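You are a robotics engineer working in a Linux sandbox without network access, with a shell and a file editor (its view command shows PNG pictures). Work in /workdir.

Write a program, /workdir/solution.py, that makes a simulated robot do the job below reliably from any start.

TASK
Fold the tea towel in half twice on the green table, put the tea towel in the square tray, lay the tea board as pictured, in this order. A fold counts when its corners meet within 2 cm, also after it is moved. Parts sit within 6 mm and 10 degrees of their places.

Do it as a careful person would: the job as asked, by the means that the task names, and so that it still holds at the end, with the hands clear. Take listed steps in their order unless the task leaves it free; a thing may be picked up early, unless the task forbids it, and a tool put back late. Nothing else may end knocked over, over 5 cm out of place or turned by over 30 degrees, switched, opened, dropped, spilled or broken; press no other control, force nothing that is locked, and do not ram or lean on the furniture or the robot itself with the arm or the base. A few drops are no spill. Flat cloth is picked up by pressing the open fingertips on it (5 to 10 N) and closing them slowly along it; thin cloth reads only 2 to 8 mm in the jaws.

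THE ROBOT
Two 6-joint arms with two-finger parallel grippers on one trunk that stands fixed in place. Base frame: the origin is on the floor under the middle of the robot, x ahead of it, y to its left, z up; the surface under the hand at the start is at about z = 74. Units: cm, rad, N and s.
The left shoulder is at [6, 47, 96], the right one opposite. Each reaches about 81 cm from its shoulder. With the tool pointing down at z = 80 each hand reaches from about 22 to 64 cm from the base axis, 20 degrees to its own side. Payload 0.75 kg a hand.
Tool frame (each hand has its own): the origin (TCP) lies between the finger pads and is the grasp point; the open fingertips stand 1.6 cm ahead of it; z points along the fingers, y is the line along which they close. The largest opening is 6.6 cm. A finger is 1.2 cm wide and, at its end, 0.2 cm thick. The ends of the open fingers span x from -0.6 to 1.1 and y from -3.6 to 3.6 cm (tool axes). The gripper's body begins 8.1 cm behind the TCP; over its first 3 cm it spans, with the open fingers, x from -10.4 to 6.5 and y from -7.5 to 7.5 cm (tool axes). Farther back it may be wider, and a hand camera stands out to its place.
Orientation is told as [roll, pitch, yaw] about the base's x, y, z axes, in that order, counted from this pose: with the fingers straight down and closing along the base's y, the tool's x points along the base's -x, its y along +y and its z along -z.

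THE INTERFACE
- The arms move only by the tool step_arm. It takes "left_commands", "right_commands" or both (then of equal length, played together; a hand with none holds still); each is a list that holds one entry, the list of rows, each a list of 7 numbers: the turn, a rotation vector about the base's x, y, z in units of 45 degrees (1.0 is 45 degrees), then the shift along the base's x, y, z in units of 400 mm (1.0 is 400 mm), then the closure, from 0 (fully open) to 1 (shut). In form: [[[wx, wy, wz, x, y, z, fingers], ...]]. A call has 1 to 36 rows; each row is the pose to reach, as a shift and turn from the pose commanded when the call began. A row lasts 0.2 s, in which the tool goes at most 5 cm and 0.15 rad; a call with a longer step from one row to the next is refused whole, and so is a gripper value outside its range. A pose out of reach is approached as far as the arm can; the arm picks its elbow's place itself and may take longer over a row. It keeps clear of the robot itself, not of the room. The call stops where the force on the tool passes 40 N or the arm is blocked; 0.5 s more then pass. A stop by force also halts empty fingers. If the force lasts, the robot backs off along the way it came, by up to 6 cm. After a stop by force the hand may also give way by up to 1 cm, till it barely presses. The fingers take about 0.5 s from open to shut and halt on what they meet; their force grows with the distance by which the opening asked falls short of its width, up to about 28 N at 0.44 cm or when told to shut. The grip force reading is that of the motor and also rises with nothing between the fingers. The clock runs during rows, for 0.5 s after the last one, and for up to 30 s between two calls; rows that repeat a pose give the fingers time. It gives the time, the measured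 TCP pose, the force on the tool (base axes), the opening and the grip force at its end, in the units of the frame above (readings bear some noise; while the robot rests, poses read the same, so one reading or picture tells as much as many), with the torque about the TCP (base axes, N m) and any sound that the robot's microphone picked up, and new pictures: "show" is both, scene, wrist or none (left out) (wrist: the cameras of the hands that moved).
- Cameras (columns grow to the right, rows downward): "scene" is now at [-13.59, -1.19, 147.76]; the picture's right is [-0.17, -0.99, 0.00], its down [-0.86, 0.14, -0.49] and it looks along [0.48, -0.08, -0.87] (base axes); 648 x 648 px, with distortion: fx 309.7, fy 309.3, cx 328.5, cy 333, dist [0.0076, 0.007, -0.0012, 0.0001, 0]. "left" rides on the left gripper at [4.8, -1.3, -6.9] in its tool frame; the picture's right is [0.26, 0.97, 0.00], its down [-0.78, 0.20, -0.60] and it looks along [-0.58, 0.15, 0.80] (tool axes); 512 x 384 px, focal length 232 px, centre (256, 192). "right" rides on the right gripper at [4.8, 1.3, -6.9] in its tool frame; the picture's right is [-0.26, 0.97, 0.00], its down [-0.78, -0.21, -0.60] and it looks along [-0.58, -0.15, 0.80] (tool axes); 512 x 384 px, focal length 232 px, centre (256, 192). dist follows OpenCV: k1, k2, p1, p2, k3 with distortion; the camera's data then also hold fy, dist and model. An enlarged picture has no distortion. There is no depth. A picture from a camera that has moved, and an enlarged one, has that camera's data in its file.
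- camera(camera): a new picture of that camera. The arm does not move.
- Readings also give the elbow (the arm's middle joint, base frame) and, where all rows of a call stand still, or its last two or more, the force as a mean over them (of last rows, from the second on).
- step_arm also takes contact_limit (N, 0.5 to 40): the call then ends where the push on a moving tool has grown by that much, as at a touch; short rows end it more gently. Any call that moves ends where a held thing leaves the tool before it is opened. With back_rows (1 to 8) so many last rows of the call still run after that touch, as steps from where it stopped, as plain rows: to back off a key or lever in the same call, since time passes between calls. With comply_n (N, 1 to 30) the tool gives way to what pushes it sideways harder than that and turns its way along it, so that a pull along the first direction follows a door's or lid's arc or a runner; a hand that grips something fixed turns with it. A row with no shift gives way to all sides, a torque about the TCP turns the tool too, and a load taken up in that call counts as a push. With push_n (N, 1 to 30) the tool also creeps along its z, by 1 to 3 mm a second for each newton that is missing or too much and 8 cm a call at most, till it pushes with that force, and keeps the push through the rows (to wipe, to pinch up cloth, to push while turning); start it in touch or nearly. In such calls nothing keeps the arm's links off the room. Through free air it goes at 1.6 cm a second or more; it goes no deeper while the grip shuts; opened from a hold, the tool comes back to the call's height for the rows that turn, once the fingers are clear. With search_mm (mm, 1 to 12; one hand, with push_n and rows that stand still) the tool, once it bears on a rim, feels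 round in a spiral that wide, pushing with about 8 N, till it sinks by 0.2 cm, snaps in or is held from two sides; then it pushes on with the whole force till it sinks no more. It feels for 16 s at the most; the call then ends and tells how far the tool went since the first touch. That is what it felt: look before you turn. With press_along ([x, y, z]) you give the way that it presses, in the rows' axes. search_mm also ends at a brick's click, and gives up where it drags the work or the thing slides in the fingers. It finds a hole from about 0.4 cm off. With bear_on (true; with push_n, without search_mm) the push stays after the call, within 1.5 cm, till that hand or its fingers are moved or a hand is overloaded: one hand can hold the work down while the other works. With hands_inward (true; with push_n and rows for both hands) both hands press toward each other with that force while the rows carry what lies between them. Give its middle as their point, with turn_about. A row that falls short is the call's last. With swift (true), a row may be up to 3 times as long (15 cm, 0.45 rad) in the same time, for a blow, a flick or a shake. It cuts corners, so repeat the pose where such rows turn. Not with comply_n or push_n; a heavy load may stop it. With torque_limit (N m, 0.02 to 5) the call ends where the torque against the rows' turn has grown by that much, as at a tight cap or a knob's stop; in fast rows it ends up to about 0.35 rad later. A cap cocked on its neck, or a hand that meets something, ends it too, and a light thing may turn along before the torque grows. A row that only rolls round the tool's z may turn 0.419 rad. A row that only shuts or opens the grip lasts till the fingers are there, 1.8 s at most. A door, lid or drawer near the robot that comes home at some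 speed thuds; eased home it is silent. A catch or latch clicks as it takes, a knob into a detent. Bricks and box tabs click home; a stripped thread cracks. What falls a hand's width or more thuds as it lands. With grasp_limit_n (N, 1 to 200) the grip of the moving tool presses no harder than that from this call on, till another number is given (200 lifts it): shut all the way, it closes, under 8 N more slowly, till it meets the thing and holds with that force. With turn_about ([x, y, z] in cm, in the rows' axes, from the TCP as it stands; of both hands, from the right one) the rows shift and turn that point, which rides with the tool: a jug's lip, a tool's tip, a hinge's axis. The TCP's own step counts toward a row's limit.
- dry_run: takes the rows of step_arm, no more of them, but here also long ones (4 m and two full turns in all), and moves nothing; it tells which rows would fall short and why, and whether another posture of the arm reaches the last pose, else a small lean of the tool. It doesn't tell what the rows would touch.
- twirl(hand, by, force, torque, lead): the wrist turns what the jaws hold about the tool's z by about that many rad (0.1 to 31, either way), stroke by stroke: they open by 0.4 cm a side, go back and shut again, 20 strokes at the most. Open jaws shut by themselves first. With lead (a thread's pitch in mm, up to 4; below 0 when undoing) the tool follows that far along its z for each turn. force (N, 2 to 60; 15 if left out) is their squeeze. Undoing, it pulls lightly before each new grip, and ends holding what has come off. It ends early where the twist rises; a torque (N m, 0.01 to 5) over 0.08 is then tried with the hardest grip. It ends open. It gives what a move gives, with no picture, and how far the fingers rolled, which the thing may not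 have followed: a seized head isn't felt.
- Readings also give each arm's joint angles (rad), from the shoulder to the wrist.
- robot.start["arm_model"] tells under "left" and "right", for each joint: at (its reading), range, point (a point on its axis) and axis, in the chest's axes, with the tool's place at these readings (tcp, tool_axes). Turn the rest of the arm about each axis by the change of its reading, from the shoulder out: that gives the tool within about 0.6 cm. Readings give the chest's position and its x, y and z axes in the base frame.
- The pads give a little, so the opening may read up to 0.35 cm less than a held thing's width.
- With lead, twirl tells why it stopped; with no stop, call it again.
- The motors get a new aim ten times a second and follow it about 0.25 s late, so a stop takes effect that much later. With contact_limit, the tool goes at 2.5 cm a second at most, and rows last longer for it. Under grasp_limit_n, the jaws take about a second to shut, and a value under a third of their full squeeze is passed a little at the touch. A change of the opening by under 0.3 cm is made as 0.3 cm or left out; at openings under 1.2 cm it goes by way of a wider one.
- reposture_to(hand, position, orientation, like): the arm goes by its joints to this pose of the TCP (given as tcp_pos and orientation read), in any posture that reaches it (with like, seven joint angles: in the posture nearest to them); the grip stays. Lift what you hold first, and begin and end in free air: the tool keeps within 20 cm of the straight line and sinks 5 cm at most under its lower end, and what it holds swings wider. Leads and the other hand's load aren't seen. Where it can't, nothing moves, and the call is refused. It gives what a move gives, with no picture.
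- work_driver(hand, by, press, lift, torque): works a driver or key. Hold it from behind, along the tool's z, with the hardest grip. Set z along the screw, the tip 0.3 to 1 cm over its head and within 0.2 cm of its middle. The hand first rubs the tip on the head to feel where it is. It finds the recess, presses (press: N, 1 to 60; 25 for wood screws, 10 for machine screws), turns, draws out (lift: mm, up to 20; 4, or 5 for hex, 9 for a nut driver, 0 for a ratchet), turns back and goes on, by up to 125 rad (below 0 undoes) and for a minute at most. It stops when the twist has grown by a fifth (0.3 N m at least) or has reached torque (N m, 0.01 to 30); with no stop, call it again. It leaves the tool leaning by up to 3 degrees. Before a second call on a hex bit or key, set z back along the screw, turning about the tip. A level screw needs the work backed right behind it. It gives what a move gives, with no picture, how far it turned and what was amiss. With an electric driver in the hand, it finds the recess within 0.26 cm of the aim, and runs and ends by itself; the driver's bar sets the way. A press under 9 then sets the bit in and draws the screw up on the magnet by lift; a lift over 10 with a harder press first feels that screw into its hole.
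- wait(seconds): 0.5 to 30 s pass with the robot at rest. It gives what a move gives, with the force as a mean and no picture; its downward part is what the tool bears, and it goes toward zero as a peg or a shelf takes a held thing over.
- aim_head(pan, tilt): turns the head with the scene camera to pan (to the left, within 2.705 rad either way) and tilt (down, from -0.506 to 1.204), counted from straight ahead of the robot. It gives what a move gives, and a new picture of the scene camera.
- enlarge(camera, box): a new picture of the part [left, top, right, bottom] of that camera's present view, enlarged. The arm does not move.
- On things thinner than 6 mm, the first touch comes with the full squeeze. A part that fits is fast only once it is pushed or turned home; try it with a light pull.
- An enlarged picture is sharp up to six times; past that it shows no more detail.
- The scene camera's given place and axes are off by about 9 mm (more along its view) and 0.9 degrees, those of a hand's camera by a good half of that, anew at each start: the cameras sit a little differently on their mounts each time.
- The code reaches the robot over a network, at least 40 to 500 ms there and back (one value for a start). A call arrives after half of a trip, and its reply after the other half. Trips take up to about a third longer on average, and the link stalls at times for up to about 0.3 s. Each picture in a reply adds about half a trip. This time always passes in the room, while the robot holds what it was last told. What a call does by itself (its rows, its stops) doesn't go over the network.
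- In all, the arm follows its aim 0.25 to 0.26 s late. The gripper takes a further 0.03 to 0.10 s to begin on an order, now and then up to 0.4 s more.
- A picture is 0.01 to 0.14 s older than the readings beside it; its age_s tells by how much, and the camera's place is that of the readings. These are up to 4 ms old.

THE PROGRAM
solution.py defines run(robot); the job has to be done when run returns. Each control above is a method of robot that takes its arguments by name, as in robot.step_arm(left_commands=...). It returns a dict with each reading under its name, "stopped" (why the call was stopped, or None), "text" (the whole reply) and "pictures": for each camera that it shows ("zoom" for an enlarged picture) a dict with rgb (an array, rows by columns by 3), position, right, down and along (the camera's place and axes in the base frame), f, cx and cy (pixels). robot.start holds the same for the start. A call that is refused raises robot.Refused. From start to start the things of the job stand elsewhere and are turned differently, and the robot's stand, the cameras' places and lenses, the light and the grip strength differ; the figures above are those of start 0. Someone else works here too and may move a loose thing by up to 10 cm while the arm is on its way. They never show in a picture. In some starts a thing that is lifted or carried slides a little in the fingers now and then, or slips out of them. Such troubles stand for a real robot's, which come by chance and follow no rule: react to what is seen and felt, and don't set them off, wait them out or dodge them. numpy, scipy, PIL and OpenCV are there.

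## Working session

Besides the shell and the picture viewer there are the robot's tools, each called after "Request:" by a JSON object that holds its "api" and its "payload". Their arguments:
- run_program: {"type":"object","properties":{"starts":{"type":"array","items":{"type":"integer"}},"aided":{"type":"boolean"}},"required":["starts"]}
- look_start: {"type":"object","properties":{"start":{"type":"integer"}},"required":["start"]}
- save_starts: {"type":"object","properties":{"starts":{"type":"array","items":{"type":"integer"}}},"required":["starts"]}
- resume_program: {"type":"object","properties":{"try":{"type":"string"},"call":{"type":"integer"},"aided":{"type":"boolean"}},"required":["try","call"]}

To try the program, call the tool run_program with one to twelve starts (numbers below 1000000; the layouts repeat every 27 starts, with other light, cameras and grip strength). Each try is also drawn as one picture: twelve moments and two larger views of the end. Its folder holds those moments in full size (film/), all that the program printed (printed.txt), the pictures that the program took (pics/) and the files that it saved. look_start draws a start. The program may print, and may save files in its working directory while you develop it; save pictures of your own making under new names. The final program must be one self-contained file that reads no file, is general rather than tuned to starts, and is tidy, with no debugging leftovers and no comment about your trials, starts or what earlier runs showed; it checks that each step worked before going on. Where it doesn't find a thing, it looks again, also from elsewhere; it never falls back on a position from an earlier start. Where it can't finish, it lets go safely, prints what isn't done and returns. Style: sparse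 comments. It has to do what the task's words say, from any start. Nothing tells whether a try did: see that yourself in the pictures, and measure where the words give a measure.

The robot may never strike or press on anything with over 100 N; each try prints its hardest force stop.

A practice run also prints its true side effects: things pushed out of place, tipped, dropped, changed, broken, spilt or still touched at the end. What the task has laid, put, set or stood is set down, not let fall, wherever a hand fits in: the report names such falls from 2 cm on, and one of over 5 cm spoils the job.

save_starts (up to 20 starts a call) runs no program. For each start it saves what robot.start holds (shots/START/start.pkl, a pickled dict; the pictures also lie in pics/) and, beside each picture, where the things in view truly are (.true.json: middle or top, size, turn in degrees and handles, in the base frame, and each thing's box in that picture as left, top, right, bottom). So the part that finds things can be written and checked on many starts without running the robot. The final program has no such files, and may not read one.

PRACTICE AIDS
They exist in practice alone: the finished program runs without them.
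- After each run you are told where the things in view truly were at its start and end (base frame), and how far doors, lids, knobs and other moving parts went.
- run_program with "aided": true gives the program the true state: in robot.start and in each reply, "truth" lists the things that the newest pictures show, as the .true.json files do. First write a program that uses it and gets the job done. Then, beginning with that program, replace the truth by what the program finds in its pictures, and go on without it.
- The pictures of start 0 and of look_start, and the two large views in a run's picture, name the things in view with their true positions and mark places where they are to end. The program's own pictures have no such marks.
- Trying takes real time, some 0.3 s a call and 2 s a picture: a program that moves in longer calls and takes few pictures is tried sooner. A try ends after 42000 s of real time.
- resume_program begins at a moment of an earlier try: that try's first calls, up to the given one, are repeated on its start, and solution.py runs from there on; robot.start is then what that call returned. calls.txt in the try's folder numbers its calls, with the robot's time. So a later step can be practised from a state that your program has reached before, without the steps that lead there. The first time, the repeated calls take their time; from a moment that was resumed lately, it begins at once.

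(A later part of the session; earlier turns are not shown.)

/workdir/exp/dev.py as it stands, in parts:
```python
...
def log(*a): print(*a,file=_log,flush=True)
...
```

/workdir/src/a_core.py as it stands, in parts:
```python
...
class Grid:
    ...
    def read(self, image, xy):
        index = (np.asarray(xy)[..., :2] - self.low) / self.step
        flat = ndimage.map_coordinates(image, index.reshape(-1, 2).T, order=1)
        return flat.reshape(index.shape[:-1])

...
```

Request:
{"api": "run_program", "payload": {"starts": [21,1,6,3,5,7,14,8,2,11,17,12], "aided": true}}

```text
start 21: the program ran to its end; ended at 450 s after 289 calls; force stops 0; side effects: none; picture: runs/070_start21/film.png
truly, at the start (base frame, cm): tea towel middle [49.3, -3.1, 75.6], its own corners [[38.1, 1.9, 76.2], [45.6, -5.1, 74.1], [58.8, -11.0, 74.1], [56.5, 8.2, 74.1]], 40% lying open; green table top [58.8, 25.0, 74.0], turned 90.0 degrees; basket top [60.7, 35.9, 74.5], turned -96.0 degrees; bamboo tea board middle [42.6, -31.4, 75.1], turned -89.0 degrees; cup stand middle [38.8, 14.8, 74.6], turned 118.0 degrees; celadon cup middle [29.0, 26.9, 76.0], turned -70.0 degrees; cup stand middle [36.3, 39.1, 74.6], turned -18.0 degrees; celadon cup middle [52.4, 16.1, 76.0], turned 98.0 degrees; cup stand middle [42.5, 23.9, 74.6], turned 107.0 degrees; celadon cup middle [35.8, 3.0, 76.0], turned 75.0 degrees; small clay pot middle [70.4, -36.2, 76.8], turned -6.0 degrees; steel infuser middle [49.1, -15.0, 75.8], turned 46.0 degrees; clay lid middle [66.9, -12.7, 75.5], turned -85.0 degrees; square tray middle [60.7, 35.9, 75.5], turned -96.0 degrees; thumb nut middle [35.8, 48.0, 74.5], turned -90.0 degrees; thumb nut middle [30.8, 48.0, 74.5], turned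 -90.0 degrees
truly, at the end (base frame, cm): tea towel middle [62.5, 36.9, 75.0], its own corners [[54.8, 31.5, 74.9], [55.2, 31.4, 74.8], [54.6, 31.3, 74.6], [53.9, 33.3, 74.9]], 27% lying open; green table top [58.8, 25.0, 74.0], turned 90.0 degrees; basket top [60.7, 35.9, 74.5], turned -96.0 degrees; bamboo tea board middle [42.6, -31.4, 75.1], turned -89.0 degrees; cup stand middle [37.0, 29.5, 74.6], turned 127.0 degrees; celadon cup middle [29.0, 26.9, 76.0], turned -70.0 degrees; cup stand middle [36.3, 39.1, 74.6], turned -18.0 degrees; celadon cup middle [42.6, 34.6, 76.0], turned 108.0 degrees; cup stand middle [43.9, 41.9, 74.6], turned 117.0 degrees; celadon cup middle [30.5, 34.3, 76.0], turned 83.0 degrees; small clay pot middle [70.4, -36.2, 76.8], turned -6.0 degrees; steel infuser middle [61.9, -40.9, 75.8], turned 16.0 degrees; clay lid middle [66.9, -12.7, 75.5], turned -85.0 degrees; thumb nut middle [30.8, 48.0, 74.5], turned -90.0 degrees; thumb nut middle [35.8, 48.0, 74.5], turned -90.0 degrees; thumb nut middle [30.8, 53.0, 74.5], turned -90.0 degrees
flat after 5 t 230.6 [27.9, 28.0, 28.2, 28.3, 39.2, 40.2]
fold1 right near T-A [0.7 0.8 0.1] far U-B [0.6 0.3 0.1] top 1.3
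fold2 [0] 2.3 T(-0.8,-1.1,z0.5) A(0.9,0.3,z0.3) B(0.4,0.9,z0.1) U(-0.4,-0.1,z0.1) top 2.2
tray 2.3 T(-1.1,-1.1,z0.9) A(0.3,0.3,z0.9) B(0.3,0.7,z0.8) U(0.6,0.1,z0.6) top 3.3

start 1: the program ran to its end; ended at 517 s after 306 calls; force stops 0; side effects: none; picture: runs/070_start1/film.png
truly, at the start (base frame, cm): tea towel middle [51.6, -11.9, 75.8], its own corners [[45.7, -4.6, 74.1], [46.5, -14.3, 74.1], [60.8, -20.5, 74.1], [60.4, -1.5, 74.1]], 34% lying open; green table top [58.8, 15.0, 74.0], turned 90.0 degrees; basket top [55.4, 16.0, 74.5], turned 91.0 degrees; bamboo tea board middle [43.8, -43.5, 75.1], turned -89.0 degrees; cup stand middle [31.6, 31.9, 74.6], turned -108.0 degrees; celadon cup middle [54.0, 34.1, 76.0], turned 166.0 degrees; cup stand middle [34.5, 16.5, 74.6], turned -161.0 degrees; celadon cup middle [30.3, -11.2, 76.0], turned 68.0 degrees; cup stand middle [35.4, -24.0, 74.6], turned -119.0 degrees; celadon cup middle [39.1, 0.4, 76.0], turned 145.0 degrees; small clay pot middle [71.3, -43.5, 76.8], turned 16.0 degrees; steel infuser middle [46.1, -27.1, 75.8], turned 53.0 degrees; clay lid middle [66.7, -15.8, 75.5], turned -70.0 degrees; square tray middle [55.4, 16.0, 75.5], turned 91.0 degrees; tea set leaflet middle [82.7, -15.5, 87.3], turned -90.0 degrees; thumb nut middle [35.8, 38.0, 74.5], turned -90.0 degrees
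truly, at the end (base frame, cm): tea towel middle [56.9, 17.8, 75.2], its own corners [[49.2, 12.6, 74.9], [49.5, 12.5, 74.7], [49.4, 10.2, 74.8], [49.2, 14.7, 75.2]], 26% lying open; green table top [58.8, 15.0, 74.0], turned 90.0 degrees; basket top [55.4, 16.0, 74.5], turned 91.0 degrees; bamboo tea board middle [43.8, -43.5, 75.1], turned -89.0 degrees; cup stand middle [31.6, 31.9, 74.6], turned -108.0 degrees; celadon cup middle [54.0, 34.1, 76.0], turned 166.0 degrees; cup stand middle [34.5, 16.5, 74.6], turned -161.0 degrees; celadon cup middle [29.1, 22.4, 76.0], turned 116.0 degrees; cup stand middle [64.0, -39.1, 74.6], turned 161.0 degrees; celadon cup middle [39.0, 23.2, 76.0], turned 155.0 degrees; small clay pot middle [71.3, -43.5, 76.8], turned 16.0 degrees; steel infuser middle [63.5, -50.5, 75.8], turned 33.0 degrees; clay lid middle [66.7, -15.8, 75.5], turned -70.0 degrees; thumb nut middle [30.8, 43.0, 74.5], turned -90.0 degrees; thumb nut middle [35.8, 43.0, 74.5], turned -90.0 degrees; cell clamp middle [32.8, 49.2, 74.4], turned -90.0 degrees
flat after 8 t 378.1 [27.3, 28.1, 28.2, 28.6, 38.8, 40.6]
fold1 right near T-A [0.8 0.9 0. ] far U-B [0.6 0.2 0.1] top 1.5
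fold2 [1] 2.5 T(-0.5,0.0,z0.6) A(1.4,0.4,z0.1) B(0.1,0.1,z0.3) U(-0.9,-0.6,z0.1) top 3.1
tray 4.5 T(-2.1,-0.5,z1.2) A(-0.1,-0.1,z0.9) B(-0.0,0.2,z0.7) U(2.2,0.5,z0.8) top 4.1

start 6: the program ran to its end; ended at 398 s after 223 calls; force stops 0; side effects: none; picture: runs/070_start6/film.png
truly, at the start (base frame, cm): tea towel middle [45.2, -12.8, 75.8], its own corners [[35.8, -4.5, 76.0], [41.4, -15.8, 74.1], [54.9, -19.4, 74.1], [53.1, -1.9, 74.1]], 37% lying open; green table top [53.8, 15.0, 74.0], turned 90.0 degrees; basket top [56.4, 24.0, 74.5], turned -82.0 degrees; bamboo tea board middle [40.0, -44.4, 75.1], turned -90.0 degrees; cup stand middle [26.3, 18.5, 74.6], turned -102.0 degrees; celadon cup middle [35.5, 18.6, 76.0], turned -64.0 degrees; cup stand middle [45.0, -0.9, 74.6], turned 178.0 degrees; celadon cup middle [58.9, 5.4, 76.0], turned 145.0 degrees; cup stand middle [27.3, 4.9, 74.6], turned -51.0 degrees; celadon cup middle [22.9, 32.1, 76.0], turned -158.0 degrees; small clay pot middle [74.2, -46.7, 76.8], turned 153.0 degrees; steel infuser middle [44.5, -23.5, 75.8], turned 132.0 degrees; clay lid middle [30.4, -27.3, 75.5], turned 62.0 degrees; tea set leaflet middle [76.0, -16.5, 87.3], turned -87.0 degrees; square tray middle [56.4, 24.0, 75.5], turned -82.0 degrees; thumb nut middle [30.8, 38.0, 74.5], turned -90.0 degrees
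truly, at the end (base frame, cm): tea towel middle [36.4, -1.9, 74.6], its own corners [[30.2, 5.2, 75.0], [29.0, 2.9, 74.3], [26.3, 1.4, 74.1], [29.5, 4.6, 74.1]], 28% lying open; green table top [53.8, 15.0, 74.0], turned 90.0 degrees; basket top [56.3, 24.7, 74.5], turned -82.0 degrees; bamboo tea board middle [40.0, -44.4, 75.1], turned -90.0 degrees; cup stand middle [26.3, 18.5, 74.6], turned -102.0 degrees; celadon cup middle [35.5, 18.6, 76.0], turned -64.0 degrees; cup stand middle [40.3, 24.8, 74.6], turned -112.0 degrees; celadon cup middle [37.9, 32.5, 76.0], turned -145.0 degrees; cup stand middle [30.8, 25.3, 74.6], turned -31.0 degrees; celadon cup middle [22.9, 32.1, 76.0], turned -158.0 degrees; small clay pot middle [74.2, -46.7, 76.8], turned 153.0 degrees; steel infuser middle [44.5, -23.5, 75.8], turned 132.0 degrees; clay lid middle [30.4, -27.3, 75.5], turned 62.0 degrees; thumb nut middle [30.8, 43.0, 74.5], turned -90.0 degrees; thumb nut middle [25.8, 43.0, 74.5], turned -90.0 degrees; cell clamp middle [27.8, 49.2, 74.4], turned -90.0 degrees
flat after 6 t 306.4 [27.6, 28.3, 28.4, 28.7, 39.3, 40.6]
fold1 left near T-A [-0.1  1.2  0.6] far U-B [-0.3 -0.4  0.1] top 1.8
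fold2 [0] 5.5 T(-1.4,-1.7,z1.0) A(-0.2,0.6,z0.3) B(2.4,2.1,z0.1) U(-0.8,-1.1,z0.1) top 2.8

start 3: the program ran to its end; ended at 372 s after 241 calls; force stops 0; side effects: none; picture: runs/070_start3/film.png
truly, at the start (base frame, cm): tea towel middle [49.8, 0.8, 75.6], its own corners [[45.0, 6.6, 74.3], [45.0, -2.9, 74.1], [57.5, -6.3, 74.1], [60.0, 10.5, 74.1]], 34% lying open; green table top [58.8, 25.0, 74.0], turned 90.0 degrees; basket top [67.7, 32.2, 74.5], turned -72.0 degrees; bamboo tea board middle [43.8, -33.5, 75.1], turned -90.0 degrees; cup stand middle [40.7, 36.2, 74.6], turned -63.0 degrees; celadon cup middle [40.3, 26.6, 76.0], turned -166.0 degrees; cup stand middle [36.9, 13.0, 74.6], turned 34.0 degrees; celadon cup middle [53.2, 11.0, 76.0], turned 4.0 degrees; cup stand middle [38.0, -13.0, 74.6], turned 94.0 degrees; celadon cup middle [30.2, 22.6, 76.0], turned -152.0 degrees; small clay pot middle [72.4, -39.3, 76.8], turned 57.0 degrees; steel infuser middle [47.2, -12.2, 75.8], turned 70.0 degrees; clay lid middle [65.3, -21.0, 75.5], turned -42.0 degrees
truly, at the end (base frame, cm): tea towel middle [68.9, 33.0, 75.1], its own corners [[60.9, 29.1, 75.8], [59.8, 29.1, 74.9], [59.2, 29.0, 74.7], [61.4, 31.9, 75.3]], 26% lying open; green table top [58.8, 25.0, 74.0], turned 90.0 degrees; basket top [67.7, 32.2, 74.5], turned -72.0 degrees; bamboo tea board middle [43.8, -33.5, 75.1], turned -90.0 degrees; cup stand middle [40.7, 36.2, 74.6], turned -63.0 degrees; celadon cup middle [40.3, 26.6, 76.0], turned -166.0 degrees; cup stand middle [33.3, 30.6, 74.6], turned 34.0 degrees; celadon cup middle [48.1, 30.4, 76.0], turned 35.0 degrees; cup stand middle [63.8, -39.9, 74.6], turned 53.0 degrees; celadon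 cup middle [30.2, 22.6, 76.0], turned -152.0 degrees; small clay pot middle [72.4, -39.3, 76.8], turned 57.0 degrees; steel infuser middle [50.9, 23.1, 75.8], turned 40.0 degrees; clay lid middle [65.3, -21.0, 75.5], turned -42.0 degrees; thumb nut middle [30.8, 48.0, 74.5], turned -90.0 degrees; thumb nut middle [35.8, 48.0, 74.5], turned -90.0 degrees; thumb nut middle [30.8, 53.0, 74.5], turned -90.0 degrees
flat after 4 t 226.6 [27.7, 28.2, 28.2, 28.4, 39.7, 39.9]
fold1 right near T-A [0.4 0.6 0.2] far U-B [0.5 0.6 0.1] top 1.4
fold2 [0] 2.1 T(-1.0,-0.1,z0.6) A(0.6,1.0,z0.8) B(0.4,0.1,z0.2) U(-0.1,-0.9,z0.1) top 2.0
tray 3.7 T(-2.4,0.2,z1.3) A(0.4,0.8,z1.8) B(0.8,-0.2,z0.9) U(1.2,-0.7,z0.7) top 3.7

start 5: the program ran to its end; ended at 531 s after 331 calls; force stops 0; side effects: none; picture: runs/070_start5/film.png
truly, at the start (base frame, cm): tea towel middle [51.6, -11.9, 75.8], its own corners [[45.7, -4.6, 74.1], [46.5, -14.3, 74.1], [60.8, -20.5, 74.1], [60.4, -1.5, 74.1]], 34% lying open; green table top [58.8, 15.0, 74.0], turned 90.0 degrees; basket top [59.4, 11.7, 74.5], turned -6.0 degrees; bamboo tea board middle [42.8, -43.1, 75.1], turned -92.0 degrees; cup stand middle [35.9, 31.9, 74.6], turned 167.0 degrees; celadon cup middle [51.8, 33.2, 76.0], turned 112.0 degrees; cup stand middle [39.7, 22.2, 74.6], turned -88.0 degrees; celadon cup middle [39.3, -3.4, 76.0], turned 90.0 degrees; cup stand middle [37.5, -14.5, 74.6], turned 176.0 degrees; celadon cup middle [40.8, 11.3, 76.0], turned -113.0 degrees; small clay pot middle [72.7, -46.0, 76.8], turned 111.0 degrees; steel infuser middle [65.5, -32.0, 75.8], turned -68.0 degrees; clay lid middle [46.0, -21.0, 75.5], turned 93.0 degrees; square tray middle [59.4, 11.7, 75.5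], turned -6.0 degrees
truly, at the end (base frame, cm): tea towel middle [37.2, -6.4, 74.7], its own corners [[29.6, -1.1, 74.2], [29.7, -0.4, 74.1], [31.9, 1.4, 74.7], [31.0, 0.0, 74.5]], 26% lying open; green table top [58.8, 15.0, 74.0], turned 90.0 degrees; basket top [59.7, 11.7, 74.5], turned -5.0 degrees; bamboo tea board middle [37.6, -43.6, 75.1], turned -92.0 degrees; cup stand middle [35.9, 31.9, 74.6], turned 167.0 degrees; celadon cup middle [51.8, 33.2, 76.0], turned 112.0 degrees; cup stand middle [39.7, 22.2, 74.6], turned -88.0 degrees; celadon cup middle [34.5, 16.0, 76.0], turned 100.0 degrees; cup stand middle [62.7, -45.3, 74.6], turned 126.0 degrees; celadon cup middle [44.5, 16.0, 76.0], turned -102.0 degrees; small clay pot middle [72.7, -46.0, 76.8], turned 111.0 degrees; steel infuser middle [65.5, -32.0, 75.8], turned -68.0 degrees; clay lid middle [62.2, -38.6, 75.5], turned 52.0 degrees; thumb nut middle [30.8, 43.0, 74.5], turned -90.0 degrees; thumb nut middle [35.8, 43.0, 74.5], turned -90.0 degrees; cell clamp middle [32.8, 49.2, 74.4], turned -90.0 degrees
flat after 12 t 430.2 [27.7, 27.8, 27.9, 28.3, 38.7, 40.3]
fold1 right near T-A [0.7 1.3 0. ] far U-B [0.8 0.  0.1] top 2.9
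fold2 [1] 3.4 T(-0.5,-0.0,z0.5) A(0.9,1.1,z0.2) B(0.8,0.4,z0.1) U(-1.4,-1.4,z0.7) top 3.3

start 7: the program ran to its end; ended at 332 s after 225 calls; force stops 0; side effects: none; picture: runs/070_start7/film.png
truly, at the start (base frame, cm): tea towel middle [46.6, -6.8, 75.8], its own corners [[40.7, 0.4, 74.1], [41.5, -9.3, 74.1], [55.8, -15.5, 74.1], [55.4, 3.5, 74.1]], 34% lying open; green table top [53.8, 20.0, 74.0], turned 90.0 degrees; basket top [52.6, 26.5, 74.5], turned -90.0 degrees; bamboo tea board middle [37.1, -31.2, 75.1], turned -3.0 degrees; cup stand middle [27.8, 21.9, 74.6], turned 163.0 degrees; celadon cup middle [32.1, 34.9, 76.0], turned -74.0 degrees; cup stand middle [33.3, -6.7, 74.6], turned -144.0 degrees; celadon cup middle [54.4, 7.4, 76.0], turned 84.0 degrees; cup stand middle [25.6, 3.5, 74.6], turned 75.0 degrees; celadon cup middle [36.4, 8.7, 76.0], turned 90.0 degrees; small clay pot middle [74.1, -36.3, 76.8], turned -171.0 degrees; steel infuser middle [59.9, -40.0, 75.8], turned -9.0 degrees; clay lid middle [63.9, -26.7, 75.5], turned 17.0 degrees; square tray middle [52.6, 26.5, 75.5], turned -90.0 degrees; thumb nut middle [30.8, 43.0, 74.5], turned -90.0 degrees
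truly, at the end (base frame, cm): tea towel middle [40.6, 6.0, 74.4], its own corners [[32.1, 10.7, 74.1], [33.7, 12.5, 74.2], [34.3, 13.5, 74.3], [33.3, 11.2, 74.6]], 29% lying open; green table top [53.8, 20.0, 74.0], turned 90.0 degrees; basket top [52.6, 26.5, 74.5], turned -90.0 degrees; bamboo tea board middle [37.1, -31.2, 75.1], turned -3.0 degrees; cup stand middle [27.8, 21.9, 74.6], turned 163.0 degrees; celadon cup middle [32.1, 34.9, 76.0], turned -74.0 degrees; cup stand middle [52.7, -23.8, 74.6], turned -174.0 degrees; celadon cup middle [27.6, 29.1, 76.0], turned 25.0 degrees; cup stand middle [52.8, -32.0, 74.6], turned -35.0 degrees; celadon cup middle [36.8, 23.2, 76.0], turned 100.0 degrees; small clay pot middle [74.1, -36.3, 76.8], turned -171.0 degrees; steel infuser middle [59.9, -40.0, 75.8], turned -9.0 degrees; clay lid middle [63.9, -26.7, 75.5], turned 17.0 degrees; thumb nut middle [30.8, 43.0, 74.5], turned -90.0 degrees; thumb nut middle [30.8, 48.0, 74.5], turned -90.0 degrees; thumb nut middle [25.8, 43.0, 74.5], turned -90.0 degrees
flat after 5 t 242.2 [27.6, 27.7, 28.6, 28.6, 39.1, 40.5]
fold1 right near T-A [0.8 0.5 0.1] far U-B [0.5 0.4 0.1] top 1.3
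fold2 [1] 3.6 T(0.1,0.8,z0.6) A(1.2,1.3,z0.1) B(-0.4,-0.5,z0.2) U(-0.9,-1.5,z0.3) top 2.1

start 14: the program ran to its end; ended at 308 s after 200 calls; force stops 0; side effects: none; picture: runs/070_start14/film.png
truly, at the start (base frame, cm): tea towel middle [50.2, -4.2, 75.9], its own corners [[45.4, 4.7, 74.1], [46.4, -7.1, 74.1], [57.8, -11.8, 74.1], [59.2, 6.2, 74.1]], 34% lying open; green table top [58.8, 25.0, 74.0], turned 90.0 degrees; basket top [56.6, 32.5, 74.5], turned -88.0 degrees; bamboo tea board middle [43.8, -33.5, 75.1], turned -90.0 degrees; cup stand middle [32.3, 32.2, 74.6], turned -50.0 degrees; celadon cup middle [33.9, 41.7, 76.0], turned 36.0 degrees; cup stand middle [35.4, 7.7, 74.6], turned -57.0 degrees; celadon cup middle [41.1, 33.1, 76.0], turned -87.0 degrees; cup stand middle [28.7, 20.9, 74.6], turned -93.0 degrees; celadon cup middle [50.2, 12.7, 76.0], turned 129.0 degrees; small clay pot middle [72.6, -35.0, 76.8], turned 148.0 degrees; steel infuser middle [64.6, 11.3, 75.8], turned 162.0 degrees; clay lid middle [51.5, -14.4, 75.5], turned 83.0 degrees; square tray middle [56.6, 32.5, 75.5], turned -88.0 degrees; thumb nut middle [35.8, 48.0, 74.5], turned -90.0 degrees; circuit board middle [43.8, 50.5, 75.0], turned -90.0 degrees
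truly, at the end (base frame, cm): tea towel middle [35.9, -0.5, 74.5], its own corners [[26.0, 1.6, 74.2], [26.2, 2.2, 74.2], [29.9, 7.1, 74.4], [31.2, 7.6, 74.2]], 30% lying open; green table top [58.8, 25.0, 74.0], turned 90.0 degrees; basket top [56.6, 32.5, 74.5], turned -88.0 degrees; bamboo tea board middle [43.8, -33.5, 75.1], turned -90.0 degrees; cup stand middle [32.3, 32.2, 74.6], turned -50.0 degrees; celadon cup middle [33.9, 41.7, 76.0], turned 36.0 degrees; cup stand middle [36.3, 23.8, 74.6], turned -47.0 degrees; celadon cup middle [41.1, 33.1, 76.0], turned -87.0 degrees; cup stand middle [28.7, 20.9, 74.6], turned -93.0 degrees; celadon cup middle [41.5, 40.5, 76.0], turned 130.0 degrees; small clay pot middle [72.6, -35.0, 76.8], turned 148.0 degrees; steel infuser middle [64.6, 11.3, 75.8], turned 162.0 degrees; clay lid middle [63.3, -40.7, 75.5], turned 53.0 degrees; thumb nut middle [30.8, 48.0, 74.5], turned -90.0 degrees; thumb nut middle [35.8, 48.0, 74.5], turned -90.0 degrees; thumb nut middle [30.8, 53.0, 74.5], turned -90.0 degrees
flat after 5 t 228.5 [27.9, 28.1, 28.1, 28.3, 39.2, 40.3]
fold1 right near T-A [0.5 1.  0.1] far U-B [0.5 0.4 0.1] top 1.5
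fold2 [0] 7.9 T(-2.9,-3.0,z0.2) A(2.3,3.0,z0.2) B(2.1,2.4,z0.2) U(-1.6,-2.5,z0.4) top 3.1

start 8: the program ran to its end; ended at 366 s after 230 calls; force stops 0; side effects: none; picture: runs/070_start8/film.png
truly, at the start (base frame, cm): tea towel middle [51.6, -11.9, 75.8], its own corners [[45.7, -4.6, 74.1], [46.5, -14.3, 74.1], [60.8, -20.5, 74.1], [60.4, -1.5, 74.1]], 34% lying open; green table top [58.8, 15.0, 74.0], turned 90.0 degrees; basket top [58.8, 22.0, 74.5], turned -87.0 degrees; bamboo tea board middle [41.2, -34.1, 75.1], turned 87.0 degrees; cup stand middle [33.0, 30.1, 74.6], turned -60.0 degrees; celadon cup middle [35.9, -12.5, 76.0], turned -170.0 degrees; cup stand middle [32.4, 7.4, 74.6], turned 8.0 degrees; celadon cup middle [51.9, 5.1, 76.0], turned 177.0 degrees; cup stand middle [41.4, 11.4, 74.6], turned 140.0 degrees; celadon cup middle [36.9, -3.7, 76.0], turned -172.0 degrees; small clay pot middle [65.7, -46.5, 76.8], turned 85.0 degrees; steel infuser middle [66.0, -24.3, 75.8], turned -85.0 degrees; clay lid middle [65.2, -31.8, 75.5], turned -98.0 degrees; square tray middle [58.8, 22.0, 75.5], turned -87.0 degrees; thumb nut middle [35.8, 38.0, 74.5], turned -90.0 degrees; thumb nut middle [30.8, 38.0, 74.5], turned -90.0 degrees
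truly, at the end (base frame, cm): tea towel middle [35.8, -4.7, 74.8], its own corners [[25.9, -6.2, 74.1], [29.7, -3.5, 74.1], [30.5, 4.8, 74.7], [30.3, 2.9, 74.5]], 32% lying open; green table top [58.8, 15.0, 74.0], turned 90.0 degrees; basket top [58.8, 22.0, 74.5], turned -87.0 degrees; bamboo tea board middle [41.2, -34.1, 75.1], turned 87.0 degrees; cup stand middle [33.0, 30.1, 74.6], turned -60.0 degrees; celadon cup middle [35.7, 16.7, 76.0], turned 160.0 degrees; cup stand middle [29.3, 21.2, 74.6], turned 18.0 degrees; celadon cup middle [49.6, -49.9, 76.0], turned -173.0 degrees; cup stand middle [40.9, 26.9, 74.6], turned 169.0 degrees; celadon cup middle [43.3, 19.1, 76.0], turned -153.0 degrees; small clay pot middle [65.7, -46.5, 76.8], turned 85.0 degrees; steel infuser middle [66.0, -24.3, 75.8], turned -85.0 degrees; clay lid middle [65.2, -31.8, 75.5], turned -98.0 degrees; thumb nut middle [30.8, 43.0, 74.5], turned -90.0 degrees; cell clamp middle [32.8, 49.2, 74.4], turned -90.0 degrees; thumb nut middle [35.8, 43.0, 74.5], turned -90.0 degrees
flat after 4 t 270.4 [28.1, 28.1, 28.2, 28.2, 39.3, 40.3]
fold1 right near T-A [0.8 0.8 0.1] far U-B [0.5 0.4 0.1] top 1.4
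fold2 [1] 11.9 T(-1.2,-3.4,z0.5) A(3.2,5.7,z0.1) B(-0.6,3.0,z0.1) U(-1.4,-5.3,z0.7) top 2.8

start 2: the program ran to its end; ended at 335 s after 218 calls; force stops 0; side effects: none; picture: runs/070_start2/film.png
truly, at the start (base frame, cm): tea towel middle [52.6, -2.4, 76.0], its own corners [[41.3, 5.8, 74.8], [54.7, -3.3, 74.1], [62.6, -10.3, 74.2], [54.3, 6.4, 74.1]], 33% lying open; green table top [58.8, 25.0, 74.0], turned 90.0 degrees; basket top [55.7, 33.0, 74.5], turned -81.0 degrees; bamboo tea board middle [45.1, -33.5, 75.1], turned -91.0 degrees; cup stand middle [30.5, 36.7, 74.6], turned -94.0 degrees; celadon cup middle [47.8, 10.4, 76.0], turned -24.0 degrees; cup stand middle [36.9, -8.2, 74.6], turned -47.0 degrees; celadon cup middle [65.6, 14.3, 76.0], turned 52.0 degrees; cup stand middle [36.0, 23.2, 74.6], turned -150.0 degrees; celadon cup middle [33.5, 14.0, 76.0], turned 173.0 degrees; small clay pot middle [68.7, -35.1, 76.8], turned -85.0 degrees; steel infuser middle [52.9, -14.3, 75.8], turned 27.0 degrees; clay lid middle [64.7, -16.0, 75.5], turned -56.0 degrees; square tray middle [55.7, 33.0, 75.5], turned -81.0 degrees
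truly, at the end (base frame, cm): tea towel middle [35.5, 0.1, 74.5], its own corners [[27.5, 4.6, 74.3], [27.3, 6.2, 74.1], [28.6, 7.1, 74.1], [30.1, 7.0, 74.5]], 28% lying open; green table top [58.8, 25.0, 74.0], turned 90.0 degrees; basket top [55.7, 33.0, 74.5], turned -81.0 degrees; bamboo tea board middle [45.1, -33.5, 75.1], turned -91.0 degrees; cup stand middle [30.5, 36.7, 74.6], turned -94.0 degrees; celadon cup middle [38.7, 39.3, 76.0], turned 6.0 degrees; cup stand middle [39.7, 31.0, 74.6], turned 33.0 degrees; celadon cup middle [65.6, 14.3, 76.0], turned 52.0 degrees; cup stand middle [36.0, 23.2, 74.6], turned -150.0 degrees; celadon cup middle [29.1, 27.6, 76.0], turned -178.0 degrees; small clay pot middle [68.7, -35.1, 76.8], turned -85.0 degrees; steel infuser middle [52.6, -19.5, 75.8], turned 28.0 degrees; clay lid middle [64.7, -16.0, 75.5], turned -56.0 degrees; thumb nut middle [30.8, 48.0, 74.5], turned -90.0 degrees; thumb nut middle [35.8, 48.0, 74.5], turned -90.0 degrees; thumb nut middle [30.8, 53.0, 74.5], turned -90.0 degrees
flat after 5 t 251.6 [28.0, 28.0, 28.4, 28.7, 39.7, 40.3]
fold1 right near T-A [0.6 0.6 0.2] far U-B [ 0.5 -0.2  0. ] top 1.5
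fold2 [0] 3.5 T(-1.7,-0.8,z0.5) A(0.9,1.6,z0.3) B(1.1,0.0,z0.1) U(-0.2,-0.9,z0.1) top 2.2

start 11: the program ran to its end; ended at 472 s after 260 calls; force stops 0; side effects: none; picture: runs/070_start11/film.png
truly, at the start (base frame, cm): tea towel middle [50.4, -11.1, 75.9], its own corners [[45.6, -2.1, 74.5], [49.8, -14.4, 74.1], [59.8, -16.9, 74.2], [54.0, -1.6, 74.1]], 33% lying open; green table top [58.8, 15.0, 74.0], turned 90.0 degrees; basket top [58.0, 20.2, 74.5], turned -2.0 degrees; bamboo tea board middle [41.8, -40.8, 75.1], turned -90.0 degrees; cup stand middle [29.6, 29.5, 74.6], turned -11.0 degrees; celadon cup middle [38.0, 29.3, 76.0], turned -83.0 degrees; cup stand middle [36.1, 15.8, 74.6], turned -62.0 degrees; celadon cup middle [36.3, 7.1, 76.0], turned -165.0 degrees; cup stand middle [36.0, -17.4, 74.6], turned 123.0 degrees; celadon cup middle [37.7, -2.4, 76.0], turned -136.0 degrees; small clay pot middle [63.0, -47.9, 76.8], turned 83.0 degrees; steel infuser middle [53.8, -24.8, 75.8], turned -105.0 degrees; clay lid middle [45.1, -25.2, 75.5], turned 70.0 degrees; square tray middle [58.0, 20.2, 75.5], turned -2.0 degrees; thumb nut middle [35.8, 38.0, 74.5], turned -90.0 degrees; thumb nut middle [30.8, 38.0, 74.5], turned -90.0 degrees
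truly, at the end (base frame, cm): tea towel middle [35.1, -6.8, 75.3], its own corners [[29.7, 11.0, 74.2], [38.6, -8.7, 74.3], [29.3, -22.3, 74.1], [39.3, -3.7, 75.8]], 29% lying open; green table top [58.8, 15.0, 74.0], turned 90.0 degrees; basket top [58.0, 20.2, 74.5], turned -2.0 degrees; bamboo tea board middle [41.8, -40.8, 75.1], turned -90.0 degrees; cup stand middle [29.6, 29.5, 74.6], turned -11.0 degrees; celadon cup middle [38.0, 29.3, 76.0], turned -83.0 degrees; cup stand middle [36.1, 15.8, 74.6], turned -62.0 degrees; celadon cup middle [29.2, 19.9, 76.0], turned -165.0 degrees; cup stand middle [61.9, -29.9, 74.6], turned 133.0 degrees; celadon cup middle [42.5, 20.9, 76.0], turned -116.0 degrees; small clay pot middle [63.0, -47.9, 76.8], turned 83.0 degrees; steel infuser middle [53.9, -27.1, 75.8], turned -106.0 degrees; clay lid middle [61.2, -37.4, 75.5], turned 29.0 degrees; thumb nut middle [30.8, 43.0, 74.5], turned -90.0 degrees; thumb nut middle [35.8, 43.0, 74.5], turned -90.0 degrees; cell clamp middle [32.8, 49.2, 74.4], turned -90.0 degrees
enough

start 17: the program ran to its end; ended at 285 s after 185 calls; force stops 0; side effects: none; picture: runs/070_start17/film.png
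truly, at the start (base frame, cm): tea towel middle [52.8, -2.7, 75.9], its own corners [[49.1, 4.6, 74.7], [49.1, -5.5, 74.1], [62.0, -9.1, 74.1], [63.1, 1.0, 74.6]], 31% lying open; green table top [58.8, 25.0, 74.0], turned 90.0 degrees; basket top [59.7, 20.8, 74.5], turned 176.0 degrees; bamboo tea board middle [43.8, -33.5, 75.1], turned -90.0 degrees; cup stand middle [43.0, 33.2, 74.6], turned -96.0 degrees; celadon cup middle [35.0, 27.8, 76.0], turned 96.0 degrees; cup stand middle [29.9, 15.7, 74.6], turned 92.0 degrees; celadon cup middle [29.2, -2.4, 76.0], turned -111.0 degrees; cup stand middle [37.9, 16.0, 74.6], turned 162.0 degrees; celadon cup middle [40.4, 7.9, 76.0], turned 95.0 degrees; small clay pot middle [73.6, -36.6, 76.8], turned 90.0 degrees; steel infuser middle [64.0, -17.2, 75.8], turned -30.0 degrees; clay lid middle [40.0, -6.2, 75.5], turned -8.0 degrees; square tray middle [59.7, 20.8, 75.5], turned 176.0 degrees
truly, at the end (base frame, cm): tea towel middle [35.9, -3.5, 74.5], its own corners [[27.2, 0.6, 74.1], [30.1, 4.4, 74.3], [31.0, 5.1, 74.1], [29.6, 1.8, 74.5]], 29% lying open; green table top [58.8, 25.0, 74.0], turned 90.0 degrees; basket top [59.7, 20.8, 74.5], turned 176.0 degrees; bamboo tea board middle [43.8, -33.5, 75.1], turned -90.0 degrees; cup stand middle [43.0, 33.2, 74.6], turned -96.0 degrees; celadon cup middle [35.0, 27.8, 76.0], turned 96.0 degrees; cup stand middle [29.9, 15.7, 74.6], turned 92.0 degrees; celadon cup middle [29.1, 23.4, 76.0], turned -71.0 degrees; cup stand middle [37.9, 16.0, 74.6], turned 162.0 degrees; celadon cup middle [35.3, 35.7, 76.0], turned 126.0 degrees; small clay pot middle [73.6, -36.6, 76.8], turned 90.0 degrees; steel infuser middle [64.0, -17.2, 75.8], turned -30.0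 degrees; clay lid middle [44.5, 20.3, 75.5], turned -9.0 degrees; thumb nut middle [30.8, 48.0, 74.5], turned -90.0 degrees; thumb nut middle [35.8, 48.0, 74.5], turned -90.0 degrees; thumb nut middle [30.8, 53.0, 74.5], turned -90.0 degrees
flat after 3 t 190.5 [27.7, 28.1, 28.2, 28.2, 39.0, 40.3]
fold1 right near T-A [0.7 0.6 0.2] far U-B [0.2 0.4 0.1] top 1.5
fold2 [1] 5.9 T(-0.1,1.2,z0.5) A(2.3,2.4,z0.1) B(-0.6,-1.4,z0.3) U(-1.5,-2.1,z0.1) top 2.4

start 12: the program ran to its end; ended at 350 s after 225 calls; force stops 0; side effects: none; picture: runs/070_start12/film.png
truly, at the start (base frame, cm): tea towel middle [51.9, -4.1, 75.9], its own corners [[40.7, 2.4, 74.1], [49.9, -7.0, 74.1], [60.7, -13.7, 74.1], [59.0, 7.4, 74.1]], 41% lying open; green table top [58.8, 20.0, 74.0], turned 90.0 degrees; basket top [60.7, 28.7, 74.5], turned -91.0 degrees; bamboo tea board middle [45.1, -38.1, 75.1], turned -93.0 degrees; cup stand middle [30.6, 36.6, 74.6], turned -101.0 degrees; celadon cup middle [43.6, 34.9, 76.0], turned -97.0 degrees; cup stand middle [42.5, 22.1, 74.6], turned 40.0 degrees; celadon cup middle [44.8, 10.2, 76.0], turned -109.0 degrees; cup stand middle [30.8, 19.5, 74.6], turned -65.0 degrees; celadon cup middle [34.9, 2.5, 76.0], turned -146.0 degrees; small clay pot middle [77.4, -43.5, 76.8], turned -147.0 degrees; steel infuser middle [60.8, -20.6, 75.8], turned 132.0 degrees; clay lid middle [47.4, -21.7, 75.5], turned -87.0 degrees; square tray middle [60.7, 28.7, 75.5], turned -91.0 degrees; thumb nut middle [35.8, 43.0, 74.5], turned -90.0 degrees; thumb nut middle [30.8, 43.0, 74.5], turned -90.0 degrees
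truly, at the end (base frame, cm): tea towel middle [62.3, 30.7, 75.0], its own corners [[54.1, 25.9, 74.9], [55.0, 24.4, 74.8], [54.5, 24.6, 74.7], [54.9, 26.9, 75.1]], 27% lying open; green table top [58.8, 20.0, 74.0], turned 90.0 degrees; basket top [60.7, 28.7, 74.5], turned -91.0 degrees; bamboo tea board middle [45.1, -38.1, 75.1], turned -93.0 degrees; cup stand middle [30.6, 36.6, 74.6], turned -101.0 degrees; celadon cup middle [43.6, 34.9, 76.0], turned -97.0 degrees; cup stand middle [42.5, 22.1, 74.6], turned 40.0 degrees; celadon cup middle [29.3, 29.0, 76.0], turned -109.0 degrees; cup stand middle [30.8, 19.5, 74.6], turned -65.0 degrees; celadon cup middle [35.7, 26.1, 76.0], turned -126.0 degrees; small clay pot middle [77.4, -43.5, 76.8], turned -147.0 degrees; steel infuser middle [60.8, -20.6, 75.8], turned 132.0 degrees; clay lid middle [47.4, -21.7, 75.5], turned -87.0 degrees; thumb nut middle [30.8, 43.0, 74.5], turned -90.0 degrees; thumb nut middle [30.8, 48.0, 74.5], turned -90.0 degrees; thumb nut middle [35.8, 43.0, 74.5], turned -90.0 degrees
flat after 5 t 197.9 [27.9, 28.3, 28.4, 28.5, 39.5, 40.4]
fold1 right near T-A [0.2 0.7 0.1] far U-B [0.3 0.6 0.1] top 2.2
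fold2 [1] 2.6 T(-1.4,-0.4,z0.6) A(0.1,-0.4,z0.5) B(0.9,0.7,z0.3) U(0.5,0.0,z0.1) top 1.9
tray 2.5 T(-1.5,-0.0,z1.1) A(-0.3,-0.6,z0.9) B(1.0,0.6,z0.8) U(0.9,0.0,z0.7) top 3.0
```

```bash
cd /workdir && cat > f2log.py <<'EOF'
import sys,re,glob
run=sys.argv[1]
for s in sys.argv[2:]:
    L=open(f'runs/{run}_start{s}/log.txt').read().split('\n'); i=[k for k,l in enumerate(L) if l.startswith('>>> fold1')]
    if not i: continue
    print('==',s)
    for l in L[i[-1]:]:
        l=re.sub(r'array|np.float64| rt=\d+','',l); l=re.sub(r' +',' ',l)
        m=re.match(r'#(\d+) .*SNAP (\w+) .*jaws (.*)',l)
        if m:
            if not m.group(2).endswith('L'): print('  ',m.group(1),m.group(2),m.group(3),end=' ')
        elif 'tips' in l: print(re.sub(r"'left',|'right',|[\[\]\(\)]|tips",'',l),end=' ')
        elif l.startswith(' T('): print(l)
        elif l.startswith('>>>'): print(l)
        if l.startswith('>>> fold2'): break
EOF
python3 f2log.py 070 21 3 2 6 14 1 12 5 7 17 8; ls runs/070_start14/*.png | tail -14
```

```text
== 21
>>> fold1 right near T-A [0.7 0.8 0.1] far U-B [0.6 0.3 0.1] top 1.3
   177 gath [4.07, 4.14]    41.39, 3.71, 1.9 ,  40.98, -7.03, 2.04  T(12.7,-0.5,z0.3) A(13.4,0.1,z0.1) B(-12.8,0.4,z0.1) U(-13.2,0.1,z0.2) top 3.2
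   184 took [0.7, 0.59]    41.5 , 3.41, 0.42,  41.37, -6.27, 0.53  T(10.0,-0.5,z0.2) A(11.3,0.3,z0.1) B(-10.4,0.2,z0.1) U(-11.0,-0.1,z0.2) top 3.2
   188 hang [0.69, 0.55]    20.57, 14.03, 14.75,  20.24, 3.23, 14.77  T(0.7,-1.1,z4.7) A(0.5,0.2,z3.1) B(-0.6,0.7,z3.0) U(-0.6,0.2,z2.9) top 17.3
   191 land [0.69, 0.32]    40.27, 13.91, 1.56,  40.58, 3.63, 1.36  T(-0.8,-1.1,z0.5) A(0.8,0.3,z0.3) B(0.4,0.8,z0.1) U(-0.4,-0.2,z0.1) top 4.2
>>> fold2 [0] 2.3 T(-0.8,-1.1,z0.5) A(0.9,0.3,z0.3) B(0.4,0.9,z0.1) U(-0.4,-0.1,z0.1) top 2.2
== 3
>>> fold1 right near T-A [0.4 0.6 0.2] far U-B [0.5 0.6 0.1] top 1.4
   182 gath [4.16, 4.21]    41.11, 2.79, 2.04,  40.97, -7.78, 2.51  T(12.7,0.0,z0.3) A(13.0,0.3,z0.1) B(-12.8,0.2,z0.1) U(-13.1,-0.5,z0.2) top 2.6
   189 took [0.72, 0.32]    41.78, 2.37, 0.4 ,  41.3 , -7.29, 0.53  T(10.4,-0.3,z0.3) A(11.1,0.1,z0.2) B(-10.7,0.5,z0.1) U(-10.9,-0.2,z0.2) top 3.4
   193 hang [0.7, 0.32]    21.59, 5.62, 14.64,  21.81, -5.4 , 14.8   T(1.0,-0.2,z4.6) A(1.2,1.1,z3.3) B(-1.2,-0.1,z3.0) U(-1.1,-0.9,z2.9) top 17.2
   196 land [0.59, 0.32]    42.09, 5.14, 1.47,  42.08, -5.26, 1.55  T(-1.0,-0.2,z0.6) A(0.6,1.0,z0.8) B(0.4,0.1,z0.2) U(-0.1,-0.9,z0.1) top 4.1
>>> fold2 [0] 2.1 T(-1.0,-0.1,z0.6) A(0.6,1.0,z0.8) B(0.4,0.1,z0.2) U(-0.1,-0.9,z0.1) top 2.0
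== 2
>>> fold1 right near T-A [0.6 0.6 0.2] far U-B [ 0.5 -0.2 0. ] top 1.5
   194 gath [4.04, 4.28]    40.75, 2.89, 2.54,  40.75, -7.82, 2.34  T(12.7,-0.3,z0.3) A(13.3,0.2,z0.1) B(-12.8,-0.0,z0.1) U(-13.3,0.1,z0.1) top 2.4
   201 took [0.88, 0.32]    41.39, 2.27, 0.47,  41.11, -7.42, 0.48  T(10.4,-0.4,z0.3) A(11.3,0.1,z0.1) B(-10.8,0.2,z0.1) U(-11.0,0.2,z0.3) top 3.6
   205 hang [0.84, 0.32]    20.21, 5.44, 14.86,  19.96, -5.53, 14.82  T(0.6,-0.4,z4.8) A(-0.1,1.4,z2.7) B(-0.2,-0.2,z2.3) U(-0.2,-0.7,z3.0) top 17.5
   208 land [0.8, 0.32]    40.26, 5. , 1.62,  40.19, -5.15, 1.45  T(-1.8,-0.8,z0.5) A(0.8,1.6,z0.3) B(1.1,0.0,z0.1) U(-0.2,-0.9,z0.1) top 4.2
>>> fold2 [0] 3.5 T(-1.7,-0.8,z0.5) A(0.9,1.6,z0.3) B(1.1,0.0,z0.1) U(-0.2,-0.9,z0.1) top 2.2
== 6
>>> fold1 left near T-A [-0.1 1.2 0.6] far U-B [-0.3 -0.4 0.1] top 1.8
   198 gath [4.32, 4.29]    41.1 , 3.86, 2.44,  41.28, -6.12, 2.45  T(13.0,-0.5,z0.7) A(12.9,0.7,z0.1) B(-13.1,-0.3,z0.4) U(-12.8,-0.1,z0.5) top 2.5
   206 took [0.78, 0.31]    41.84, 2.95, 0.55,  41.55, -6.13, 0.49  T(10.8,-1.1,z0.7) A(10.8,-0.1,z0.1) B(-11.4,0.8,z0.3) U(-10.2,0.4,z0.3) top 3.8
   210 hang [0.78, 0.31]    20.2 , 4.43, 15.11,  20.29, -5.84, 14.69  T(1.1,-1.8,z4.7) A(0.7,0.8,z3.3) B(-1.2,2.0,z0.5) U(-0.7,-1.2,z3.6) top 17.7
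   213 land [0.78, 0.31]    40.73, 3.63, 1.52,  40.55, -5.83, 1.86  T(-1.4,-1.8,z1.1) A(-0.2,0.7,z0.3) B(2.4,2.2,z0.1) U(-0.8,-1.0,z0.1) top 4.4
>>> fold2 [0] 5.5 T(-1.4,-1.7,z1.0) A(-0.2,0.6,z0.3) B(2.4,2.1,z0.1) U(-0.8,-1.1,z0.1) top 2.8
== 14
>>> fold1 right near T-A [0.5 1. 0.1] far U-B [0.5 0.4 0.1] top 1.5
   176 gath [4.01, 4.3]    40.39, 2.76, 2.08,  40.43, -7.86, 2.44  T(12.7,-0.3,z0.3) A(13.2,0.5,z0.1) B(-12.7,0.2,z0.1) U(-13.2,-0.2,z0.2) top 2.5
   183 took [0.85, 0.38]    40.82, 2.27, 0.43,  40.81, -7.36, 0.48  T(10.5,-0.0,z0.3) A(11.2,0.6,z0.1) B(-10.6,-0.2,z0.1) U(-11.0,-0.5,z0.2) top 3.6
   187 hang [0.85, 0.36]    19.43, 5.63, 14.81,  19.72, -5.5 , 14.86  T(1.1,-2.7,z4.7) A(0.4,2.5,z0.7) B(-0.8,2.2,z0.8) U(-0.9,-2.0,z2.9) top 17.5
   190 land [0.25, 0.34]    39.86, 4.99, 1.6 ,  39.72, -5.08, 1.54  T(-3.0,-2.9,z0.2) A(2.4,3.0,z0.2) B(2.2,2.3,z0.2) U(-1.5,-2.5,z0.4) top 4.4
>>> fold2 [0] 7.9 T(-2.9,-3.0,z0.2) A(2.3,3.0,z0.2) B(2.1,2.4,z0.2) U(-1.6,-2.5,z0.4) top 3.1
== 1
>>> fold1 right near T-A [0.8 0.9 0. ] far U-B [0.6 0.2 0.1] top 1.5
   254 gath [4.03, 4.28]    41.27, -4.1 , 1.57,   41.61, -15.16, 2.8   T(12.7,0.1,z0.2) A(13.4,0.8,z0.1) B(-12.8,-0.4,z0.1) U(-13.4,-0.6,z0.2) top 2.3
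   269 took [0.43, 0.36]    42.17, -5.22, 0.49,   42.01, -14.55, 2.67  T(10.8,0.0,z0.3) A(12.2,0.7,z0.1) B(-11.5,-0.2,z0.1) U(-11.5,-0.5,z0.3) top 4.9
   273 hang [0.43, 0.36]    25.47, -1.16, 14.91,   25.68, -11.58, 14.99  T(0.4,0.3,z4.1) A(0.1,1.0,z1.8) B(-0.1,-0.7,z3.0) U(-0.4,-0.7,z3.4) top 17.3
   276 land [0.43, 0.36]    45.46, -1.43, 1.49,   45.33, -11.35, 1.34  T(-0.7,0.0,z0.6) A(1.4,0.4,z0.1) B(0.2,0.2,z0.3) U(-0.9,-0.6,z0.1) top 3.9
>>> fold2 [1] 2.5 T(-0.5,0.0,z0.6) A(1.4,0.4,z0.1) B(0.1,0.1,z0.3) U(-0.9,-0.6,z0.1) top 3.1
== 12
>>> fold1 right near T-A [0.2 0.7 0.1] far U-B [0.3 0.6 0.1] top 2.2
   160 gath [4.19, 4.21]    41.6 , 2.3 , 2.03,  41.69, -8.31, 1.93  T(13.3,-0.1,z0.2) A(13.5,0.3,z0.1) B(-13.3,0.3,z0.1) U(-13.4,-0.3,z0.2) top 2.4
   174 took [0.7, 0.83]    41.4 , 2.35, 0.41,  41.8 , -7.64, 2.55  T(11.2,-0.4,z0.2) A(12.2,0.2,z0.1) B(-11.6,0.4,z0.1) U(-11.7,-0.1,z0.2) top 4.8
   178 hang [0.4, 0.79]    20.79, 5.12, 14.9 ,  20.84, -6.11, 15.   T(0.8,-0.5,z4.7) A(0.8,-0.4,z3.0) B(-0.6,0.4,z1.8) U(-0.9,0.5,z1.8) top 17.4
   181 land [0.4, 0.79]    40.51, 4.79, 1.48,  40.54, -5.41, 1.5   T(-1.7,-0.3,z0.7) A(0.1,-0.4,z0.5) B(1.0,0.7,z0.3) U(0.6,0.1,z0.1) top 3.7
>>> fold2 [1] 2.6 T(-1.4,-0.4,z0.6) A(0.1,-0.4,z0.5) B(0.9,0.7,z0.3) U(0.5,0.0,z0.1) top 1.9
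== 5
>>> fold1 right near T-A [0.7 1.3 0. ] far U-B [0.8 0. 0.1] top 2.9
   299 gath [4.23, 4.23]    40.46, -0.77, 2. ,   40.98, -11.41, 2.69  T(12.8,0.1,z0.1) A(13.5,1.3,z0.1) B(-12.8,-0.7,z0.1) U(-13.4,-0.8,z0.2) top 2.5
   314 took [0.42, 0.36]    41.01, -1.33, 0.46,   41.7 , -10.97, 2.78  T(11.3,0.2,z0.2) A(12.4,1.6,z0.1) B(-12.0,-0.7,z0.1) U(-11.7,-1.1,z0.1) top 4.8
   318 hang [0.42, 0.36]    21.1 , -0.63, 14.6 ,   21.19, -11.73, 15.02  T(0.8,-0.7,z3.3) A(0.3,0.9,z1.8) B(-0.7,0.4,z1.5) U(-0.4,-0.5,z2.9) top 17.1
   321 land [0.42, 0.39]    40.95, -1.17, 1.61,   41.19, -11.37, 1.26  T(-0.5,0.0,z0.5) A(1.0,1.1,z0.2) B(0.9,0.3,z0.1) U(-1.4,-1.5,z0.7) top 3.8
>>> fold2 [1] 3.4 T(-0.5,-0.0,z0.5) A(0.9,1.1,z0.2) B(0.8,0.4,z0.1) U(-1.4,-1.4,z0.7) top 3.3
== 7
>>> fold1 right near T-A [0.8 0.5 0.1] far U-B [0.5 0.4 0.1] top 1.3
   194 gath [4.03, 4.32]    41.05, 2.66, 2.33,  40.43, -8.07, 2.18  T(12.6,-0.3,z0.3) A(13.4,0.1,z0.1) B(-12.8,0.4,z0.1) U(-13.4,-0.0,z0.2) top 2.1
   208 took [0.66, 0.3]    41.7 , 2.31, 0.48,  40.98, -7.46, 2.71  T(11.1,-0.5,z0.3) A(12.0,-0.2,z0.1) B(-11.3,0.6,z0.1) U(-11.7,0.2,z0.2) top 5.1
   212 hang [0.4, 0.3]    25.2 , 11.4 , 14.95,  25.4 , 0.54, 15.02  T(1.5,0.7,z3.6) A(0.9,1.4,z2.0) B(-0.7,-0.4,z3.3) U(-1.7,-1.6,z3.6) top 17.5
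   215 land [0.4, 0.3]    45.04, 11.09, 1.5 ,  45.06, 0.78, 1.45  T(0.1,0.7,z0.6) A(1.3,1.2,z0.1) B(-0.4,-0.5,z0.2) U(-1.0,-1.5,z0.2) top 3.8
>>> fold2 [1] 3.6 T(0.1,0.8,z0.6) A(1.2,1.3,z0.1) B(-0.4,-0.5,z0.2) U(-0.9,-1.5,z0.3) top 2.1
== 17
>>> fold1 right near T-A [0.7 0.6 0.2] far U-B [0.2 0.4 0.1] top 1.5
   154 gath [4.28, 4.3]    40.07, 0.31, 2.06,   40.13, -10.17, 2.34  T(12.4,0.1,z0.2) A(13.1,0.5,z0.1) B(-12.9,-0.0,z0.1) U(-12.7,-0.5,z0.2) top 3.2
   168 took [0.78, 0.32]    41.11, -0. , 0.59,  40.4 , -9.72, 2.52  T(9.7,0.4,z0.4) A(11.4,0.9,z0.1) B(-10.7,-0.4,z0.1) U(-10.5,-0.8,z0.2) top 4.8
   172 hang [0.74, 0.32]    19.73, 2.3 , 14.97,  19.81, -8.35, 15.05  T(1.5,1.4,z3.8) A(0.6,2.5,z1.7) B(-1.0,-1.6,z3.9) U(-1.1,-2.1,z4.3) top 17.5
   175 land [0.39, 0.32]    39.89, 2.04, 1.9 ,  39.7 , -8.18, 1.62  T(-0.1,1.2,z0.5) A(2.3,2.5,z0.1) B(-0.7,-1.5,z0.3) U(-1.6,-2.1,z0.1) top 4.1
>>> fold2 [1] 5.9 T(-0.1,1.2,z0.5) A(2.3,2.4,z0.1) B(-0.6,-1.4,z0.3) U(-1.5,-2.1,z0.1) top 2.4
== 8
>>> fold1 right near T-A [0.8 0.8 0.1] far U-B [0.5 0.4 0.1] top 1.4
   199 gath [4.16, 4.22]    43.49, 0.26, 1.93,   43.48, -10.44, 2.16  T(12.8,0.3,z0.2) A(13.4,0.9,z0.1) B(-13.0,-0.4,z0.1) U(-13.1,-1.0,z0.2) top 2.5
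   213 took [0.99, 0.82]    43.59, 0.14, 0.45,   43.77, -10.11, 2.72  T(11.6,0.2,z0.2) A(12.8,1.1,z0.1) B(-12.2,-0.4,z0.1) U(-12.3,-0.9,z0.3) top 3.9
   217 hang [0.99, 0.82]    22.07, 2.2 , 15.2 ,  22.08, -9.05, 15.14  T(3.3,-3.6,z3.5) A(-1.7,4.7,z0.1) B(-3.3,3.6,z0.1) U(1.9,-4.7,z2.3) top 16.5
   220 land [0.96, 0.79]    42.17, 2.12, 1.43,  42.3 , -8.71, 1.45  T(-1.2,-3.5,z0.5) A(3.1,5.8,z0.1) B(-0.6,3.0,z0.1) U(-1.4,-5.3,z0.7) top 2.9
>>> fold2 [1] 11.9 T(-1.2,-3.4,z0.5) A(3.2,5.7,z0.1) B(-0.6,3.0,z0.1) U(-1.4,-5.3,z0.7) top 2.8
runs/070_start14/s135.png
runs/070_start14/s148.png
runs/070_start14/s158_hang.png
runs/070_start14/s160_land.png
runs/070_start14/s168.png
runs/070_start14/s176_gath.png
runs/070_start14/s177_gathL.png
runs/070_start14/s183_took.png
runs/070_start14/s184_tookL.png
runs/070_start14/s187_hang.png
runs/070_start14/s188_hangL.png
runs/070_start14/s190_land.png
runs/070_start14/s191_landL.png
runs/070_start14/s199.png
```

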